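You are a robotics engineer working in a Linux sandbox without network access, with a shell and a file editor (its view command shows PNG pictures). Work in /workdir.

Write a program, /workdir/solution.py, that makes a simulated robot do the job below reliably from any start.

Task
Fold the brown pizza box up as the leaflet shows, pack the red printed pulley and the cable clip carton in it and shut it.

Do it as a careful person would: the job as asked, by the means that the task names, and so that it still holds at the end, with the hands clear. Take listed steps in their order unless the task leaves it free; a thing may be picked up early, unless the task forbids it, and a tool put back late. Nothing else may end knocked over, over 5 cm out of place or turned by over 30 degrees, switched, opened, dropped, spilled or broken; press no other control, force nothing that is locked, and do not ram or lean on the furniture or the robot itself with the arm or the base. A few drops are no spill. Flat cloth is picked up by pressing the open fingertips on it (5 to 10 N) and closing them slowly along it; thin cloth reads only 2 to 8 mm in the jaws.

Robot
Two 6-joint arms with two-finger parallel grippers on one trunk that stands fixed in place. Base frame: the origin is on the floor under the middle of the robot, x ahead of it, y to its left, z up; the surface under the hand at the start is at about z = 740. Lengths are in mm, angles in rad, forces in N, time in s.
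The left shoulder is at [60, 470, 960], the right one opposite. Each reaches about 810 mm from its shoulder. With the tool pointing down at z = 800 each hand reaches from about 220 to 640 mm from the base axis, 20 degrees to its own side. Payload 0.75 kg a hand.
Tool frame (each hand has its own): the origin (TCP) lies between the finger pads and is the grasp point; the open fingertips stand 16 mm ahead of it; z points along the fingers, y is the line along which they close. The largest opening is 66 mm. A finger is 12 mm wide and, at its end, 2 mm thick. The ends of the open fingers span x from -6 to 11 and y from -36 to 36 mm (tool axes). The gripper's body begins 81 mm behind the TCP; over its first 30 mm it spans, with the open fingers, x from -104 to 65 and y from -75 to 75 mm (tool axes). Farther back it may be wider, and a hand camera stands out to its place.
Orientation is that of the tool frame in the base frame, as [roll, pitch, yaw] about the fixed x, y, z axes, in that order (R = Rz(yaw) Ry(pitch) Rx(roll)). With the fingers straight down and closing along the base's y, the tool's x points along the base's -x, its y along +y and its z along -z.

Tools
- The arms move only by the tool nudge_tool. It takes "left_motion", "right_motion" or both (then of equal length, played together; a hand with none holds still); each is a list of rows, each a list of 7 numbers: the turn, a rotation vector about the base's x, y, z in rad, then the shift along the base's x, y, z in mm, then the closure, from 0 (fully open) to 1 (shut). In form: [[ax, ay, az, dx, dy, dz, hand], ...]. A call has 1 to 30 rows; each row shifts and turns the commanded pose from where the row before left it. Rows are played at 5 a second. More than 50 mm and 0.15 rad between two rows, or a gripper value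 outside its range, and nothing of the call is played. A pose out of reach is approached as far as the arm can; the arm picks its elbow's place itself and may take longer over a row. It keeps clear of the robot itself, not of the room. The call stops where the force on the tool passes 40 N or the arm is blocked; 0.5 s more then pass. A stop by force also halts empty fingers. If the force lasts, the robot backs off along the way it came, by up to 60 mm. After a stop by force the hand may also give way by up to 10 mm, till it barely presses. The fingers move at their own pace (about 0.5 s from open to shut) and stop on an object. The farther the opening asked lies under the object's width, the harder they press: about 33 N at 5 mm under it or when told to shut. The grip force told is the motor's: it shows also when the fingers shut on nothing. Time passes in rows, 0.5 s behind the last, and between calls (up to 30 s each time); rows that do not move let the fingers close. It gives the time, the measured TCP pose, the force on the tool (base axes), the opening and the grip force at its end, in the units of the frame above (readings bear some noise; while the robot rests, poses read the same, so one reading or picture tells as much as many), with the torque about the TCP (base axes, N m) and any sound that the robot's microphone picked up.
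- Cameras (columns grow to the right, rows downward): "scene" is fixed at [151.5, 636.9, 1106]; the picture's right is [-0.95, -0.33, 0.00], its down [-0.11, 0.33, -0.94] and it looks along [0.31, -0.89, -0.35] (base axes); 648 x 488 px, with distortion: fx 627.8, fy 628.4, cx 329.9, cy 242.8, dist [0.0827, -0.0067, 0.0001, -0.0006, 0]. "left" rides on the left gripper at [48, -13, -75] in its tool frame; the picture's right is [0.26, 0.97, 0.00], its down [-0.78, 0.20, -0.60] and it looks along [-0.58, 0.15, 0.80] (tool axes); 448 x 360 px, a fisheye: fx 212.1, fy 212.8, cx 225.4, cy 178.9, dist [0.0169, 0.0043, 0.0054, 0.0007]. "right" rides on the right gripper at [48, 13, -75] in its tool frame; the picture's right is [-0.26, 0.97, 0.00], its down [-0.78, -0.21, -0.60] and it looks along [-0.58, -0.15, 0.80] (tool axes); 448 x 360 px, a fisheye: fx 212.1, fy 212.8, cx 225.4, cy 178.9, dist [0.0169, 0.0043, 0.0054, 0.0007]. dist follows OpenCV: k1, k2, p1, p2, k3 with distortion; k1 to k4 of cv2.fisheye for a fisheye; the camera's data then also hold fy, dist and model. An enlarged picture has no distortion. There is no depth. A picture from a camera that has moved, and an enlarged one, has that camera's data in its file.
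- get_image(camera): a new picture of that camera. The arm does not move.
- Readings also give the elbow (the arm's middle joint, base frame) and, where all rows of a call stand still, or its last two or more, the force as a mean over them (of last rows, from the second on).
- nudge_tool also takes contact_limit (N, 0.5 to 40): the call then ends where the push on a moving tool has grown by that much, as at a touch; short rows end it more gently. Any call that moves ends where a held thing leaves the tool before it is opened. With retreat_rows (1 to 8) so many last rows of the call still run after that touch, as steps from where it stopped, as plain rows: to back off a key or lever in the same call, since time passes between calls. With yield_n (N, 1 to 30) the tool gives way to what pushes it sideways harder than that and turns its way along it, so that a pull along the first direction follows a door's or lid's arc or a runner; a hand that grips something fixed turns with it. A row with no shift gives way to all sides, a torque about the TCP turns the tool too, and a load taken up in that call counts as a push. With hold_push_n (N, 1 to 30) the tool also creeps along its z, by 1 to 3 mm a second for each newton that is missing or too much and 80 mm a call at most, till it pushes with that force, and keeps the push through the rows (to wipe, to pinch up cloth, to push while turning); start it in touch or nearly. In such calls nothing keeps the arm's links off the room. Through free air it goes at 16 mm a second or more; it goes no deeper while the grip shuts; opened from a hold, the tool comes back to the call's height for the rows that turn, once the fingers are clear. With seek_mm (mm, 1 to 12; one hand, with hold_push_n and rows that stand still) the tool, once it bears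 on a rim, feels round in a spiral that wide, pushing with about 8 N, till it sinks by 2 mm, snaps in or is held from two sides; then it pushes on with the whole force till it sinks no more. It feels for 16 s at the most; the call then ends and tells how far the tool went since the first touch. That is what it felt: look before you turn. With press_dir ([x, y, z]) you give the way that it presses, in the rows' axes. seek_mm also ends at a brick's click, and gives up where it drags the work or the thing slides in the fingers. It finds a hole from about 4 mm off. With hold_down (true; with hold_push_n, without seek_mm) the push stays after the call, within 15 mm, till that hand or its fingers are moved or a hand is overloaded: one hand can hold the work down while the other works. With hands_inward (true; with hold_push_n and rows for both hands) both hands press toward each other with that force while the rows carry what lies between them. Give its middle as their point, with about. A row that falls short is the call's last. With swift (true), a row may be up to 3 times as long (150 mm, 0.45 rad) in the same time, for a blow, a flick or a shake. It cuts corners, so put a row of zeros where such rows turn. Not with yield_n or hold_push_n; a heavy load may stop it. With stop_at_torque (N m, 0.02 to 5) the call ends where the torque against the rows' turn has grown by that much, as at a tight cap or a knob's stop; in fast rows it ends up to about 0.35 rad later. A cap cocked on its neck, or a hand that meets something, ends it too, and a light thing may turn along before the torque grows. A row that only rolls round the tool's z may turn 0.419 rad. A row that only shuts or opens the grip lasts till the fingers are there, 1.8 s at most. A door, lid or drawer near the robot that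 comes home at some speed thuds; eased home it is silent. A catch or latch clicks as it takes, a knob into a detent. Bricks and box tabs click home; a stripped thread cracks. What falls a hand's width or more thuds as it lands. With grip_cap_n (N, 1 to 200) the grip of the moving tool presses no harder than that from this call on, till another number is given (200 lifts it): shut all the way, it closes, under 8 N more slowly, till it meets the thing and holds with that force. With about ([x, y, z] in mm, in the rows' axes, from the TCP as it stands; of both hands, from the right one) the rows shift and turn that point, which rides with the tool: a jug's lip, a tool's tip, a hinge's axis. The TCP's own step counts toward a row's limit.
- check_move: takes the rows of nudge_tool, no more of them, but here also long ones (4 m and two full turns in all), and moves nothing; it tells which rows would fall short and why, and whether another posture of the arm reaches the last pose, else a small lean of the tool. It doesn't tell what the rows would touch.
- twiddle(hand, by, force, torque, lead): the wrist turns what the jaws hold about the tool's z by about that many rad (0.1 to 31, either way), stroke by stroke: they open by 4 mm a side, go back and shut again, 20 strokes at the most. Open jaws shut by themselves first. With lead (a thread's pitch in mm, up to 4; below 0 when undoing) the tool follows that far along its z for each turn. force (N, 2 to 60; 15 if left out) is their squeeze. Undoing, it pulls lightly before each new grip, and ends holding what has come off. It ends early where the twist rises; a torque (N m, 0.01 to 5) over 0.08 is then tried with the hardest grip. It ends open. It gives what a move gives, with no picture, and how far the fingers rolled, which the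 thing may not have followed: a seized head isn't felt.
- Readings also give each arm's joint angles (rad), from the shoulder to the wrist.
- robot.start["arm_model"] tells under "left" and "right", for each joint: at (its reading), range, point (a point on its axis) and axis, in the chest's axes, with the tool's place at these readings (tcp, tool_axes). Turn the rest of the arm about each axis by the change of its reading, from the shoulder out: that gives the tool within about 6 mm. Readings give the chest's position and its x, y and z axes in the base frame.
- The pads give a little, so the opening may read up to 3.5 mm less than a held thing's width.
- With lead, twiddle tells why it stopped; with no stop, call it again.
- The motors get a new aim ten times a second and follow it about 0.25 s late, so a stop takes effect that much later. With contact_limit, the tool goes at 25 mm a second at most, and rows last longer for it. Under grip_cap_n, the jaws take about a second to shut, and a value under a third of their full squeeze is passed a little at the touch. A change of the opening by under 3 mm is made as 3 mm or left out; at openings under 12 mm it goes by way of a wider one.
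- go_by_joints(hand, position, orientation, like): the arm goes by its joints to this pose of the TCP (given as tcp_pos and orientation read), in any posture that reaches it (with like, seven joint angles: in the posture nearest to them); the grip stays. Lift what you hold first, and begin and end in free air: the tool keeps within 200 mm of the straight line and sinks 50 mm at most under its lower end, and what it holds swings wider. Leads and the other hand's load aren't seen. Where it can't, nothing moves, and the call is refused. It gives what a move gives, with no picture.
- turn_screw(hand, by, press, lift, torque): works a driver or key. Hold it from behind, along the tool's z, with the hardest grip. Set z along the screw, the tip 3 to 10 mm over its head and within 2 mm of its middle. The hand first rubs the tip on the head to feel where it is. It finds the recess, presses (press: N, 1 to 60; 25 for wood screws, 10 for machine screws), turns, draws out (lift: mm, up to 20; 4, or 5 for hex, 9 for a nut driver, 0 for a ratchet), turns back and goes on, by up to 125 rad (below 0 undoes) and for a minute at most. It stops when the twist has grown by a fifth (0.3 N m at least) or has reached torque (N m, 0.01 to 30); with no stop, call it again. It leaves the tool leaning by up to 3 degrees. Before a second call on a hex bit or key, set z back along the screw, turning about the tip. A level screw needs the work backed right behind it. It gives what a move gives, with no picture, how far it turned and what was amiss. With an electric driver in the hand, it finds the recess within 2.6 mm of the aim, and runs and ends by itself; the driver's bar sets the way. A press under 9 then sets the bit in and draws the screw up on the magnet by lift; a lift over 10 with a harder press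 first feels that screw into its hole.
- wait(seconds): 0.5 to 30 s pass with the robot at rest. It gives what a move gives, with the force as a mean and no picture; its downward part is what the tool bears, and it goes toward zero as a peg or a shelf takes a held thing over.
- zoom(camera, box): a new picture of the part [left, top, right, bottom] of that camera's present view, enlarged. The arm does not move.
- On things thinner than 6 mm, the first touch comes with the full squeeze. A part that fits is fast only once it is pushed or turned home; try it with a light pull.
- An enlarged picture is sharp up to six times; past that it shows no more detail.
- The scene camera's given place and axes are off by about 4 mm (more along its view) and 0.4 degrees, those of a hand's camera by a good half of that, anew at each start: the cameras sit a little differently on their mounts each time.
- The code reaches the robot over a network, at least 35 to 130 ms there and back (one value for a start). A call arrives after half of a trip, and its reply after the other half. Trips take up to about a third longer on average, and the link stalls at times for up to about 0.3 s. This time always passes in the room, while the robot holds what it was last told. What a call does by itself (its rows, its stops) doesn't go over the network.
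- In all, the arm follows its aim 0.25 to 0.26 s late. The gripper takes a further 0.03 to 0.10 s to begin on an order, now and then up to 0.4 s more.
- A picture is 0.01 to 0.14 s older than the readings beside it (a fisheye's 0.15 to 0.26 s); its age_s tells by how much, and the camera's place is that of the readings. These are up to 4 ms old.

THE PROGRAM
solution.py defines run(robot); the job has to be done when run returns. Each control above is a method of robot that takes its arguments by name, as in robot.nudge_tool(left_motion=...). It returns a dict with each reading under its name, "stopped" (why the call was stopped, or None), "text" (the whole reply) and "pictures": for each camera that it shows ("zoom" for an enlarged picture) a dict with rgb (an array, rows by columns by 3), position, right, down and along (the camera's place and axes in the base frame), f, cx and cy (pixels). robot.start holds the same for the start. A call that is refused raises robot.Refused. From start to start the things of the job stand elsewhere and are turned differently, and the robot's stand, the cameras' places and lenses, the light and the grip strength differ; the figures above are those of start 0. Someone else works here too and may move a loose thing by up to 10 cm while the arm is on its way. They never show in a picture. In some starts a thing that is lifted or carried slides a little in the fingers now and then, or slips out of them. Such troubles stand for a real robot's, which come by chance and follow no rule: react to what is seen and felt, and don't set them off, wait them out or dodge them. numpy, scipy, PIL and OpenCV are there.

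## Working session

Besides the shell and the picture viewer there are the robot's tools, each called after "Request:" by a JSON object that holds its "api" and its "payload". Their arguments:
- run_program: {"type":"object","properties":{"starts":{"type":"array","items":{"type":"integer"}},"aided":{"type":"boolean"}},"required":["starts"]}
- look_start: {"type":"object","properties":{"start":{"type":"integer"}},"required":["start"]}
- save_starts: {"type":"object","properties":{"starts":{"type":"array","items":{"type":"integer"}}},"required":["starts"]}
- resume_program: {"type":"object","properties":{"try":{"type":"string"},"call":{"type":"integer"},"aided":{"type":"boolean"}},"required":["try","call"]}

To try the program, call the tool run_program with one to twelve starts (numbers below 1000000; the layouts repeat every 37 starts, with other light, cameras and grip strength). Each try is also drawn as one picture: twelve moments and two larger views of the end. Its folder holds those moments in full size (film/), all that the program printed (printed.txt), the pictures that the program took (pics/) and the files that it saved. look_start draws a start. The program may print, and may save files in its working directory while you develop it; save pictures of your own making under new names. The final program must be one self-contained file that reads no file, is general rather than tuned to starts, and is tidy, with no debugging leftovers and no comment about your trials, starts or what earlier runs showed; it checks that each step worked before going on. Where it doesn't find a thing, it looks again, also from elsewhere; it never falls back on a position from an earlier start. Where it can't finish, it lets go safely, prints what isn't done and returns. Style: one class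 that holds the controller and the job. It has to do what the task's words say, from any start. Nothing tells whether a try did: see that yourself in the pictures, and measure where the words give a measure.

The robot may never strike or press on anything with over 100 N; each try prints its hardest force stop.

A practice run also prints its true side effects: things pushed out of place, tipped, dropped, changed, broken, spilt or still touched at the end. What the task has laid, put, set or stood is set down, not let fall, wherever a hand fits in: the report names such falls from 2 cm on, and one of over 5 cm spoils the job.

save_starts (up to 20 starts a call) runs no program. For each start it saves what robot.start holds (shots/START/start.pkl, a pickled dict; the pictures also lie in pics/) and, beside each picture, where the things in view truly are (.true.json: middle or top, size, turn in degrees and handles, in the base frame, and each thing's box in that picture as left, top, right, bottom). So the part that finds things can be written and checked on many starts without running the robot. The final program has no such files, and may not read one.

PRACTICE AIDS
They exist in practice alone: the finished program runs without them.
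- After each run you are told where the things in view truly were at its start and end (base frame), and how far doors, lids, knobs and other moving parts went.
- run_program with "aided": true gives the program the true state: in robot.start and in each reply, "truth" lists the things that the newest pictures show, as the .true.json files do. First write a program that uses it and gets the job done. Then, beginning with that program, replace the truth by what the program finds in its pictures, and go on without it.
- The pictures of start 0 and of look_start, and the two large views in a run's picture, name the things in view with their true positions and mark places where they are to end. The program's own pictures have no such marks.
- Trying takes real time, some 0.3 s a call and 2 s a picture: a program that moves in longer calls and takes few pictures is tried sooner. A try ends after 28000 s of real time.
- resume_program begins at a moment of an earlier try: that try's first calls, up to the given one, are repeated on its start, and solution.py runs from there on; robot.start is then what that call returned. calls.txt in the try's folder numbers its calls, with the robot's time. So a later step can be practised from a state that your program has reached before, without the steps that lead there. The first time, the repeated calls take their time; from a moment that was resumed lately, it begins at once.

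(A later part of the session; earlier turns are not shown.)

```bash
cd /workdir; ls; ./ls_ 062
```

```text
cl
dev
lg
lgs
lj
lk
lp
ls_
m1.png
m2.png
m3.png
pics
runs
shots
solution.py
start0
062_start10
 | s0(0 ) | s1(3 3s)[323 -103] -32 | s2(49 78s)[354 58] -9 fS=81 | s3(86 137s)[380 64] -8 nS=83 nFE=-10 nBE=-10 | s4(106 172s)[382 63] -8 nS=80 fS=73 nBE=80 fBE=78 | s5(124 202s)[382 64] -9 nS=90 fS=76 nFE=77 fFE=81 | s6(137 232s)[384 0] -9 fS=81 nFE=87 FW=50 WT=47 | s7(146 252s)[383 1] -8 fS=89 nFE=90 fFE=90 FW=90 WT=81 IW=98 | s8(182 311s)[363 149] -1 fW=102 | s9(217 368s)[371 150] 3 nW=101 | s10(243 405s)[374 147] 3 FL=64 | s11(274 481s)[375 147] 3 nBE=94 fBE=95 FL=60 BW=44 LID=35 | s12(307 533s)[338 4] -89 LID=15 | s13(346 589s)[332 3] -90 | end(386 644s)[373 75] 0 nBE=91 fBE=91 WT=84 FL=87 BW=88 LID=92
062_start11
 | s0(0 ) | s1(3 3s)[378 -65] 28 | s2(47 78s)[354 60] -3 fS=81 | s3(92 147s)[390 61] -5 nS=84 nFE=-12 nBE=-12 | s4(111 182s)[391 60] -5 fS=75 nBE=78 fBE=78 | s5(129 212s)[391 61] -5 nS=90 nFE=79 fFE=81 | s6(143 243s)[394 -5] -6 fS=81 nFE=87 FW=51 WT=48 | s7(154 265s)[394 -1] -6 fS=89 nFE=90 fFE=90 FW=90 WT=80 IW=99 | s8(194 328s)[367 151] 0 fW=101 | s9(229 386s)[382 155] 2 nW=103
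   !! #242  fold_flap : stopped in row 2 (left hand): the force on the tool passed its limit at 40 N (the readings are from after the stop); 
  s10(283 462s)[390 157] 1 FL=60 | s11(314 538s)[391 155] 1 nBE=96 fBE=94 BW=44 LID=16
   !! #348  pack carton: the left hand has no proper hold of the carton
  s12(388 650s)[347 8] -91
   !! #401  pack pulley: a hand fell short of its way

   !! #437  pack pulley: the left hand has no proper hold of the pulley

   !! #446  pack pulley: a hand fell short of its way

   !! #453  pack pulley: the left hand can't reach [469.  -8. 905.]

   !! #456  EXC Trouble("the left hand can't reach [469.  -8. 905.]")

062_start12
 | s0(0 ) | s1(3 3s)[372 20] 5 | s2(54 79s)[362 58] -2 fS=81 | s3(92 138s)[387 61] -3 nS=85 nFE=-5 nBE=-5 | s4(121 182s)[392 56] -3 nS=80 fS=76 nBE=80 fBE=78 | s5(139 211s)[391 58] -3 nS=90 nFE=79 fFE=80 | s6(152 240s)[395 57] -4 fS=82 nFE=87 FW=51 WT=47 | s7(161 260s)[393 61] -2 fS=89 nFE=90 fFE=90 FW=90 WT=80 IW=99 | s8(199 319s)[370 150] -1 fW=101 | s9(235 375s)[381 152] 2 nW=103 | s10(261 412s)[384 153] 1 FL=59 | s11(292 487s)[384 154] 2 nBE=94 fBE=96 FL=55 BW=43 LID=16 | s12(331 546s)[352 2] -90 fS=92 fBE=88 BW=40
   !! #342  pack pulley: a hand fell short of its way
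  s13(391 624s)[352 8] -89 WT=83
   !! #434  shut_lid : the flap does not go in

   !! #487  shut_lid : the lid is not shut

   !! #515  shut_lid : the box does not look as expected

   !! #544  shut_lid : the box does not look as expected

   !! #550  EXC Trouble('the box does not look as expected')

062_start13
 | s0(0 ) | s1(3 3s)[344 -58] -25 | s2(49 79s)[355 52] -4 fS=81
   !! #70  fold_wall near: stopped in row 2 (right hand): the force on the tool passed its limit at 40 N (the readings are from after the st
  s3(111 173s)[385 54] -6 nS=84 | s4(130 207s)[387 52] -6 nS=80 fS=75 nBE=79 fBE=80 | s5(148 238s)[389 52] -7 nS=90 nFE=76 fFE=80 | s6(161 268s)[391 -5] -7 fS=81 nFE=86 FW=46 WT=48 | s7(170 289s)[389 0] -5 fS=89 nFE=90 fFE=90 FW=90 WT=80 IW=99 | s8(206 348s)[359 149] 0 fW=100 | s9(243 408s)[373 153] 2 nW=103 | s10(270 446s)[376 152] 2 FL=61 | s11(301 523s)[378 153] 3 nBE=90 fBE=97 FL=52 BW=41 LID=42 | s12(332 572s)[340 5] -88 LID=19 | s13(355 605s)[341 0] -89 | end(395 661s)[373 71] 1 fBE=90 WT=83 FL=87 BW=88 LID=92
062_start14
 | s0(0 ) | s1(3 3s)[377 -5] 11 | s2(47 77s)[363 51] -1 fS=82 | s3(83 136s)[385 52] -3 nS=82 nFE=-7 nBE=-7 | s4(102 170s)[385 52] -3 fS=77 nBE=78 fBE=78 | s5(120 202s)[389 52] -3 nS=90 nFE=80 fFE=78 | s6(133 231s)[393 49] -4 fS=82 nFE=86 FW=48 WT=47 | s7(142 252s)[392 52] -3 fS=89 nFE=90 fFE=90 FW=90 WT=80 IW=99 | s8(177 310s)[370 148] -1 fW=101 | s9(213 369s)[375 154] 3 nW=102 | s10(240 409s)[376 153] 2 FL=62 | s11(271 485s)[378 152] 3 nBE=93 fBE=94 FL=59 BW=44 LID=17 | s12(302 538s)[338 5] -88 | s13(327 574s)[338 8] -88 | end(367 630s)[373 76] 1 nBE=90 fBE=90 FL=88 BW=88 LID=92
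062_start15
 | s0(0 ) | s1(3 3s)[356 87] 5 | s2(37 62s)[360 63] -2 fS=82 fFE=-7 fBE=-7 | s3(72 118s)[389 60] -5 nS=82 nFE=-7 nBE=-7 | s4(92 152s)[390 59] -5 fS=76 nBE=79 fBE=78 | s5(110 181s)[388 60] -5 nS=90 nFE=80 fFE=80 | s6(124 211s)[387 61] -5 fS=83 nFE=87 FW=51 WT=28 IW=25
   !! #150  lock_front : the tabs have not taken

   !! #191  lock_front : the tabs have not taken

   !! #232  lock_front : the tabs have not taken

   !! #273  lock_front : the tabs have not taken

   !! #281  EXC Trouble('the tabs have not taken')

062_start16
 | s0(0 ) | s1(3 3s)[378 -6] -7 | s2(49 76s)[354 56] -3 fS=82 | s3(84 134s)[382 59] -4 nS=83 nFE=-11 nBE=-11 | s4(104 169s)[384 57] -4 fS=76 nBE=79 fBE=76 | s5(122 199s)[384 59] -5 nS=90 nFE=79 fFE=81 | s6(135 229s)[385 49] -5 fS=82 nFE=87 FW=50 WT=47 | s7(144 249s)[382 53] -3 fS=89 nFE=90 fFE=90 FW=90 WT=81 IW=98 | s8(180 309s)[365 148] -2 fW=103 | s9(216 365s)[377 153] 2 nW=103 | s10(242 403s)[378 155] 2 FL=60 | s11(273 478s)[380 154] 2 nBE=98 fBE=93 FL=57 BW=43 LID=16 | s12(304 528s)[342 5] -90 fS=92 | s13(327 559s) | end(367 616s)[379 81] 0 nBE=90 FL=87 BW=88 LID=93
062_start17
 | s0(0 ) | s1(3 3s)[317 -13] 23
   !! #31  fold_wall far: the box does not look as expected

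   !! #53  fold_wall far: the box does not look as expected

   !! #75  fold_wall far: the box does not look as expected
  s2(116 163s)[359 61] -2 fS=82 | s3(153 220s)[393 56] -5 nS=82 nFE=-8 nBE=-7 | s4(174 254s)[394 55] -5 nS=78 fS=75 nBE=81 fBE=78 | s5(192 283s)[392 57] -5 nS=90 nFE=82 fFE=82 | s6(206 312s)[391 48] -5 fS=82 nFE=86 FW=51 WT=45
   !! #208  lock_front : stopped in row 28 (left hand): the force on the tool passed its limit at 40 N (the readings are from after the stop)

   !! #251  lock_front : the tabs have not taken

   !! #293  lock_front : the tabs have not taken

   !! #335  lock_front : the tabs have not taken

   !! #343  EXC Trouble('the tabs have not taken')

062_start18
 | s0(0 ) | s1(3 4s)[454 -110] -38 | s2(48 78s)[362 58] -8 fS=80 | s3(84 136s)[389 63] -8 nS=82 nFE=-7 nBE=-7 | s4(104 171s)[389 62] -8 fS=77 nBE=81 fBE=78 | s5(122 201s)[390 62] -9 nS=90 nFE=79 fFE=80 | s6(136 232s)[390 44] -9 fS=81 nFE=87 FW=51 WT=46 | s7(147 253s)[389 49] -7 fS=89 nFE=90 fFE=90 FW=90 WT=81 IW=98 | s8(185 314s)[373 153] -2 fW=102 | s9(221 370s)[385 155] 1 nW=103 | s10(248 409s)[386 155] 1 FL=62 | s11(279 484s)[386 154] 1 nBE=95 fBE=94 BW=43 LID=16 | s12(311 537s)[349 9] -89 fS=92 | s13(335 569s) | end(376 626s)[386 80] -2 nBE=90 fBE=90 WT=87 IW=92 FL=88 BW=88 LID=92
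062_start19
 | s0(0 ) | s1(3 4s)[386 16] 15 | s2(49 78s)[362 58] -4 fS=81
   !! #72  fold_wall near: stopped in row 2 (right hand): the force on the tool passed its limit at 40 N (the readings are from after the st
  s3(112 172s)[398 63] -7 nS=82 | s4(131 206s) fS=74 nBE=79 fBE=78 | s5(149 236s)[399 64] -7 nS=91 fS=77 nFE=78 fFE=80 | s6(163 267s)[404 62] -8 fS=82 nFE=87 FW=51 WT=47 | s7(172 286s)[403 65] -7 fS=89 nFE=90 fFE=90 FW=90 WT=80 IW=99 | s8(208 345s)[370 150] 0 fW=102 | s9(246 404s)[384 152] 1 nW=103 | s10(272 442s)[385 152] 1 FL=58 | s11(303 518s)[386 151] 2 nBE=94 fBE=96 FL=51 BW=43 LID=17 | s12(335 571s)[351 -5] -90 | s13(358 603s)[351 -6] -90 | end(399 660s)[381 80] 1 nBE=89 fBE=90 WT=87 IW=93 FL=87 BW=88 LID=92
11:22:16
```

```bash
cd /workdir/dev; wc -l p*.py harness.py full.py; cat p1_head.py p2_motion.py
```

```text
  204 p1_head.py
  170 p2_motion.py
  320 p3_vision.py
  231 p4_job.py
   69 p5_pack.py
  352 p6_run.py
   80 harness.py
   42 full.py
 1468 total
"""Fold the pizza box as its leaflet shows, pack the pulley and the carton, and shut it.

Lengths are in mm, forces in N. The box frame has its origin under the middle of the box's floor,
X toward the far side wall and Y toward the front wall.
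"""
import re
from contextlib import suppress
from itertools import product
from types import SimpleNamespace

import cv2
import numpy as np
from scipy.spatial.transform import Rotation

HANDS = ("left", "right")
OTHER = {"left": "right", "right": "left"}
OUTWARD = {"left": 1, "right": -1}
TABLE = 740.0
CARD = 2.6
EX, EY, EZ = np.eye(3)

# The arms: joints in use, their dead band from friction (rad) and their stiffness (N mm / rad).
JOINTS = [0, 1, 3, 4, 5, 6]
DEAD_BAND = np.array([3.0, 11.5, 7.0, 3.0, 4.0, 2.0]) * 1e-3
STIFFNESS = np.array([65.0, 240.0, 380.0, 50.0, 120.0, 40.0]) * 1e3
SPAN = 66.0
TIP = np.array([4.0, 0.0, 16.0])
HOLD, SHOVE = 23.0, 15.0
GOOD_FIT = 0.55


def mirrored(half):
    return half + [(-x, y) for x, y in reversed(half)]


# The blank lying flat: panel -> parent, a point of its crease, the axis that folds it up, its outline.
PANELS = {
    "floor": (None, (0, 0), EZ, mirrored([(81.5, -86.6), (81.5, 86.6)])),
    "front": ("floor", (0, 86.6), EX, mirrored([(81.5, 86.6), (81.5, 135.6)])),
    "rim": ("front", (0, 135.6), EX, mirrored([(78.7, 135.6), (78.7, 142.5)])),
    "inner": ("rim", (0, 142.5), EX, mirrored([(78.7, 142.5), (75.5, 189.1), (61.5, 189.1), (60, 192),
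                                               (28.5, 192), (27, 189.1)])),
    "back": ("floor", (0, -86.6), -EX, mirrored([(81.5, -135.7), (81.5, -86.6)])),
    "lid": ("back", (0, -135.7), -EX, mirrored([(77.4, -298.7), (77.4, -135.7)])),
    "flap": ("lid", (0, -298.7), -EX, mirrored([(60.5, -339), (72, -298.7)])),
}
SIDES = {"near": -1, "far": 1}
for _side, _sign in SIDES.items():
    for _part, _parent, _crease, _axis, _outline in (
        ("wall", "floor", (81.5, 0), -_sign * EY, [(81.5, -83.3), (130.5, -83.3), (130.5, 83.3), (81.5, 83.3)]),
        ("front ear", _side + " wall", (0, 83.3), EX,
         [(84.5, 83.3), (128.5, 83.3), (128.5, 122.3), (118, 142.6), (84.5, 142.6)]),
        ("back ear", _side + " wall", (0, -83.3), -EX,
         [(84.5, -140.3), (118.5, -140.3), (128.5, -120.5), (128.5, -83.3), (84.5, -83.3)]),
        ("wing", "lid", (77.4, 0), -_sign * EY,
         [(77.4, -290.9), (118, -276.4), (118, -187.4), (110, -171), (100, -156), (89, -146.5), (77.4, -141.8)]),
    ):
        PANELS[f"{_side} {_part}"] = (_parent, (_sign * _crease[0], _crease[1]), _axis,
                                      [(_sign * x, y) for x, y in _outline][::_sign])

# The things to pack: the colour channel that marks them, their outline, the part of their top that lacks
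# that colour, their width in the jaws and their place along Y in the box.
ITEM_HEIGHT = 17.0
ITEMS = {
    "carton": SimpleNamespace(channel=2, levels=(0.2, 0.36), outline=mirrored([(21, -35), (21, 35)]),
                              plain=[(-21, -35), (7, -35), (7, 35), (-21, 35)], width=42, slot=-46),
    "pulley": SimpleNamespace(channel=0, levels=(0.5, 0.8), plain=None, width=48, slot=14,
                              outline=[(24 * np.cos(a), 24 * np.sin(a)) for a in np.arange(16) * np.pi / 8]),
}

# The estimate: the box's x, y and yaw, each crease's angle, and for each hand the offsets of its joints
# and of its camera on the mount. The last six numbers take up the play of the arm in a single picture.
CREASE = {name: 2 + index for index, name in enumerate(PANELS) if index}
OFFSETS = {"left": slice(17, 23), "right": slice(29, 35)}
MOUNT = {"left": slice(23, 29), "right": slice(35, 41)}
PLAY = slice(41, 47)


class Trouble(Exception):
    """A step that can't be finished."""


class Slip(Trouble):
    """Something has left the fingers."""


def unit(v):
    v = np.asarray(v, float)
    return v / np.linalg.norm(v)


def spin(vector):
    return cv2.Rodrigues(np.asarray(vector, float))[0]


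def turn(axis, degrees):
    return spin(np.asarray(axis, float) * np.radians(degrees))


def rotvec(matrix):
    return Rotation.from_matrix(matrix).as_rotvec()


def frame(rotation=np.eye(3), position=(0, 0, 0)):
    pose = np.eye(4)
    pose[:3, :3], pose[:3, 3] = rotation, position
    return pose


def carry(pose, points):
    return np.asarray(points, float) @ pose[:3, :3].T + pose[:3, 3]


def nudged(pose, twist):
    return frame(spin(twist[3:]) @ pose[:3, :3], pose[:3, 3] + twist[:3])


def raised(waypoint, height):
    return SimpleNamespace(**{**vars(waypoint), "pose": nudged(waypoint.pose, np.r_[height * EZ, 0, 0, 0])})


def twist_between(a, b):
    return np.r_[b[:3, 3] - a[:3, 3], rotvec(b[:3, :3] @ a[:3, :3].T)]


def attitude(yaw, lean_x=0.0, lean_y=0.0):
    """Fingers down, closing along Y turned by yaw, the wrist leaning toward +X and +Y (degrees)."""
    return turn(EX, -lean_y) @ turn(EY, lean_x) @ turn(EZ, yaw) @ np.diag([-1.0, 1.0, -1.0])


def project(lens, points):
    """Pixels of points given in the axes of a fisheye camera."""
    radius = np.hypot(points[..., 0], points[..., 1]) + 1e-9
    angle = np.arctan2(radius, points[..., 2])
    bent = angle * np.polyval([*lens["dist"][3::-1], 1], angle ** 2) / radius
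    return points[..., :2] * bent[..., None] * (lens["f"], lens["fy"]) + (lens["cx"], lens["cy"])


def sample(image, pixels):
    pixels = np.clip(pixels, -9, 2000).astype(np.float32)
    return cv2.remap(image, pixels[..., 0], pixels[..., 1], cv2.INTER_LINEAR)


def strongest_step(image, usable, pixels, normals, reach, least, most=np.inf):
    """Along each normal, how far off the image drops most steeply, and whether that is a clear edge."""
    offsets = np.arange(-reach - 2, reach + 2.01, 0.5)
    line = pixels[:, None] + normals[:, None] * offsets[:, None]
    values, valid = sample(image, line), sample(usable, line) > 0.99
    drop = (values[:, :-6] - values[:, 6:]) * (valid[:, :-6] & valid[:, 3:-3] & valid[:, 6:])
    drop[drop > most] = 0
    nearness = 1 - 0.3 * (offsets[4:-4] / reach) ** 2
    best, row = (drop[:, 1:-1] * nearness).argmax(1) + 1, np.arange(len(pixels))
    before, peak, after = drop[row, best - 1], drop[row, best], drop[row, best + 1]
    fine = np.clip(0.25 * (before - after) / np.minimum(before - 2 * peak + after, -1e-6), -0.5, 0.5)
    return offsets[best + 3] + fine, (peak > least) & (before > 0) & (after > 0)


def climb(score, start, steps, scales):
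    """Step each number up and down, in ever smaller steps, as long as the score grows."""
    best, value = np.array(start, float), score(start)
    for scale in scales:
        for _ in range(8):
            before = value
            for step in np.diag(steps)[np.flatnonzero(steps)] * scale:
                for trial in (best + step, best - step):
                    gained = score(trial)
                    if gained > value:
                        best, value = trial, gained
                        break
            if value == before:
                break
    return best


def painted(shape, polygons):
    mask = np.zeros(shape, np.uint8)
    for polygon in np.round(polygons * 8).astype(np.int32):
        cv2.fillPoly(mask, [polygon], 1, shift=3)
    return mask


def ring(outline, count=48):
    """A fixed number of points round an outline, its corners among them."""
    corners = np.array([*outline, outline[0]], float)
    steps = np.minimum(np.arange(count) / (count // len(outline)), len(outline))
    return np.column_stack([np.interp(steps, np.arange(len(corners)), values) for values in corners.T])


def along_outline(outline, step):
    """Points along a counter-clockwise outline, with their tangents and outward normals."""
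    outline, found = np.array(outline, float), []
    for a, b in zip(outline, np.roll(outline, -1, 0)):
        length = np.linalg.norm(b - a)
        if length > 8:
            count, (tx, ty) = max(1, int(length / step)), (b - a) / length
            for share in (np.arange(count) + 0.5) / count:
                found.append([[*(a + (b - a) * share), CARD / 2], [tx, ty, 0], [ty, -tx, 0]])
    return np.array(found).reshape(-1, 3, 3)


GROUND = frame(position=TABLE * EZ)
RINGS = {name: ring(panel[3]) for name, panel in PANELS.items()}
EDGES = {name: along_outline(panel[3], 6) for name, panel in PANELS.items()}


class Job:
    def __init__(self, robot):
        self.robot = robot
        self.reading = robot.start
        self.arms = {hand: self.make_arm(hand) for hand in HANDS}
        self.start_estimate()
        self.bearing, self.clicks, self.locked, self.room, self.doubts = np.zeros(3), 0, False, None, []
        for hand, arm in self.arms.items():
            arm.goal = self.pose(hand)

    # ------------------------------------------------------------------ the arms

    def make_arm(self, hand):
        model, chest = self.reading["arm_model"][hand], np.array(self.reading["chest position"])
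        axes = np.array(model["axis"])[JOINTS]
        home = np.array(model["at"])[JOINTS]
        tool = Rotation.from_matrix(np.array(model["tool_axes"]).T).as_matrix()
        return SimpleNamespace(
            home=home, limits=np.array(model["range"])[JOINTS], points=np.array(model["point"])[JOINTS] + chest,
            axes=axes / np.linalg.norm(axes, axis=1)[:, None], tool=frame(tool, np.array(model["tcp"]) + chest),
            joints=home, command=self.read_pose(hand), goal=None, heading=np.zeros(6), bias=np.zeros(6),
            push=np.zeros(3), width=SPAN)

    def read_pose(self, hand):
        rotation = Rotation.from_euler("xyz", self.reading[hand + "_orientation"]).as_matrix()
        return frame(rotation, self.reading[hand + "_tcp_pos"])

    def read_joints(self, hand):
        return np.array(self.reading[hand + "_joint angles"])[JOINTS]

    def force(self, hand):
        return np.array(self.reading[hand + "_force"])

    def opening(self, hand):
        return self.reading[hand + "_gripper_width"]

    def forward(self, hand, joints):
        """The tool's pose and Jacobian at these joint angles."""
        arm, pose, axes, points = self.arms[hand], np.eye(4), [], []
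        for axis, point, angle in zip(arm.axes, arm.points, joints - arm.home):
            axes.append(pose[:3, :3] @ axis)
            points.append(carry(pose, point))
            rotation = spin(axis * angle)
            pose = pose @ frame(rotation, point - rotation @ point)
        pose, axes = pose @ arm.tool, np.array(axes)
        return pose, np.vstack([np.cross(axes, pose[:3, 3] - points).T, axes.T])

    def inverse(self, hand, pose, joints):
        """Joint angles for a pose, sought from the given ones; their Jacobian; what is missing in mm."""
        scale = np.array([1, 1, 1, 200, 200, 200.0])
        for _ in range(30):
            now, jacobian = self.forward(hand, joints)
            error = twist_between(now, pose) * scale
            if np.abs(error).max() < 0.02:
                break
            weighted = jacobian * scale[:, None]
            step = np.linalg.solve(weighted.T @ weighted + 9 * np.eye(6), weighted.T @ error)
            joints = joints + step * min(1, 0.3 / np.abs(step).max())
        return joints, jacobian, np.abs(error).max()

    def pose(self, hand):
        """Where the tool truly is, by its reading and the offsets found for its joints."""
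        jacobian = self.forward(hand, self.read_joints(hand))[1]
        return nudged(self.read_pose(hand), jacobian @ self.joint_offsets(hand))

    def tip(self, hand, finger=0):
        """A fingertip (finger -1 or 1), or the point between both, in the box frame."""
        point = TIP + EY * finger * self.opening(hand) / 2
        return carry(np.linalg.inv(self.box_frame()) @ self.pose(hand), point)

    def aim(self, point, rotation, width=0.0, finger=0, stride=45.0, push=(0, 0, 0), base=None):
        """A waypoint that brings a fingertip to a point of the box frame, pushing with a force."""
        base = self.box_frame() if base is None else base
        position = np.asarray(point, float) - rotation @ (TIP + EY * finger * width / 2)
        return SimpleNamespace(pose=base @ frame(rotation, position), width=width, stride=stride,
                               push=base[:3, :3] @ np.asarray(push, float))

    def shifted(self, hand, shift=(0, 0, 0), width=None, stride=45.0, push=(0, 0, 0)):
        """A waypoint at the hand's present goal, shifted along the box frame's axes."""
        arm, axes = self.arms[hand], self.box_frame()[:3, :3]
        return SimpleNamespace(pose=nudged(arm.goal, np.r_[axes @ shift, 0, 0, 0]), stride=stride,
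                               width=arm.width if width is None else width, push=axes @ np.asarray(push, float))

    def rows_for(self, hand, waypoints):
        """The rows that take a hand through the waypoints, each with the arm's state after it."""
        arm, rows = SimpleNamespace(**vars(self.arms[hand])), []
        for point in waypoints:
            start, start_push, way = arm.goal, arm.push, twist_between(arm.goal, point.pose)
            count = int(max(1, np.ceil(np.linalg.norm(way[:3]) / point.stride - 0.01),
                            np.ceil(np.linalg.norm(way[3:]) / 0.13)))
            for share in np.arange(1, count + 1) / count:
                pose = nudged(start, way * share)
                joints, jacobian, missing = self.inverse(hand, pose, arm.joints)
                if missing > 3 or (joints < arm.limits[:, 0]).any() or (joints > arm.limits[:, 1]).any():
                    raise Trouble(f"the {hand} hand can't reach {pose[:3, 3].round()}")
                arm.heading = np.clip(arm.heading + (joints - arm.joints) / 0.0015, -1, 1)
                arm.joints, arm.goal, arm.push = joints, pose, start_push + (point.push - start_push) * share
                lead = arm.bias + DEAD_BAND * arm.heading - self.joint_offsets(hand) + jacobian[:3].T @ arm.push / STIFFNESS
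                command = self.forward(hand, joints + lead)[0] @ np.linalg.inv(self.forward(hand, joints)[0]) @ pose
                step = twist_between(arm.command, command)
                parts = int(max(1, np.ceil(np.linalg.norm(step[:3]) / 49.5), np.ceil(np.linalg.norm(step[3:]) / 0.148)))
                for _ in range(parts):
                    arm.command, arm.width = nudged(arm.command, step / parts), point.width
                    row = [*(step[3:] / parts), *(step[:3] / parts), 1 - point.width / SPAN]
                    rows.append(([float(value) for value in row], dict(vars(arm))))
        return rows

    def move(self, tracks, free=False, **options):
        """Play waypoints (hand -> list) together. A hand that ends in free air learns how far it sags."""
        plans = {hand: self.rows_for(hand, waypoints) for hand, waypoints in tracks.items()}
        count = max(map(len, plans.values()))
        for plan in plans.values():
            plan += [([0.0] * 6 + plan[-1][0][6:], plan[-1][1])] * (count - len(plan))
        for first in range(0, count, 30):
            motion = {hand + "_motion": [row for row, _ in plan[first:first + 30]] for hand, plan in plans.items()}
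            try:
                self.reading = self.robot.nudge_tool(**motion, **options)
            except self.robot.Refused as refusal:
                raise Trouble(f"a move was refused: {refusal}") from refusal
            for hand, plan in plans.items():
                vars(self.arms[hand]).update(plan[:first + 30][-1][1])
            self.clicks += self.reading["text"].count("click")
            if self.reading["stopped"]:
                for hand in HANDS:
                    self.start_afresh(hand)
                raise (Slip if "left the tool" in self.reading["stopped"] else Trouble)(self.reading["stopped"])
            shortfall = max(map(float, re.findall(r"short by ([\d.]+) mm", self.reading["text"])), default=0)
            if shortfall > 5 + max(np.linalg.norm(self.arms[hand].push) for hand in tracks):
                raise Trouble("a hand fell short of its way")
        for hand in tracks if free else ():
            if np.linalg.norm(self.force(hand)) < 12:
                self.learn_sag(hand)

    def press_on(self, tracks):
        """Move to single waypoints even if card slides out from between the fingers, which ends a call."""
        for _ in range(3):
            with suppress(Slip):
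                return self.move(tracks)
        return self.move(tracks)

    def start_afresh(self, hand):
        """After a stop the robot's command is the measured pose."""
        arm = self.arms[hand]
        arm.command, arm.goal, arm.joints = self.read_pose(hand), self.pose(hand), self.read_joints(hand)
        arm.heading, arm.push = np.zeros(6), np.zeros(3)

    def learn_sag(self, hand):
        arm = self.arms[hand]
        jacobian = self.forward(hand, arm.joints)[1] * np.array([1, 1, 1, 200, 200, 200.0])[:, None]
        error = twist_between(self.pose(hand), arm.goal) * [1, 1, 1, 200, 200, 200]
        arm.bias = arm.bias + 0.7 * np.linalg.solve(jacobian.T @ jacobian + 900 * np.eye(6), jacobian.T @ error)

    def lag(self, hand):
        """How far the tool is from its goal, along the box frame's axes."""
        return self.box_frame()[:3, :3].T @ (self.pose(hand)[:3, 3] - self.arms[hand].goal[:3, 3])

    def touch_down(self, hand, height, push, finger=0):
        """Lower a fingertip onto a surface at about this height of the box frame and keep pushing on it."""
        arm, before, feel = self.arms[hand], self.force(hand)[2], (0, 0, -4)
        slope = np.abs(arm.goal[2, 0]) * 8.5
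        gap = self.tip(hand, finger)[2] - self.lag(hand)[2] - height - slope - 1
        self.move({hand: [self.shifted(hand, (0, 0, -gap), stride=12), self.shifted(hand, (0, 0, -gap), push=feel)]})
        for _ in range(8):
            if self.force(hand)[2] - before > 5:
                arm.goal, arm.joints, arm.heading = self.pose(hand), self.read_joints(hand), np.zeros(6)
                self.move({hand: [self.shifted(hand, push=-push * EZ)] * 4})
                return self.tip(hand, finger)[2]
            self.move({hand: [self.shifted(hand, (0, 0, -2), push=feel)]})
        raise Trouble(f"the {hand} hand finds nothing to bear on")
```

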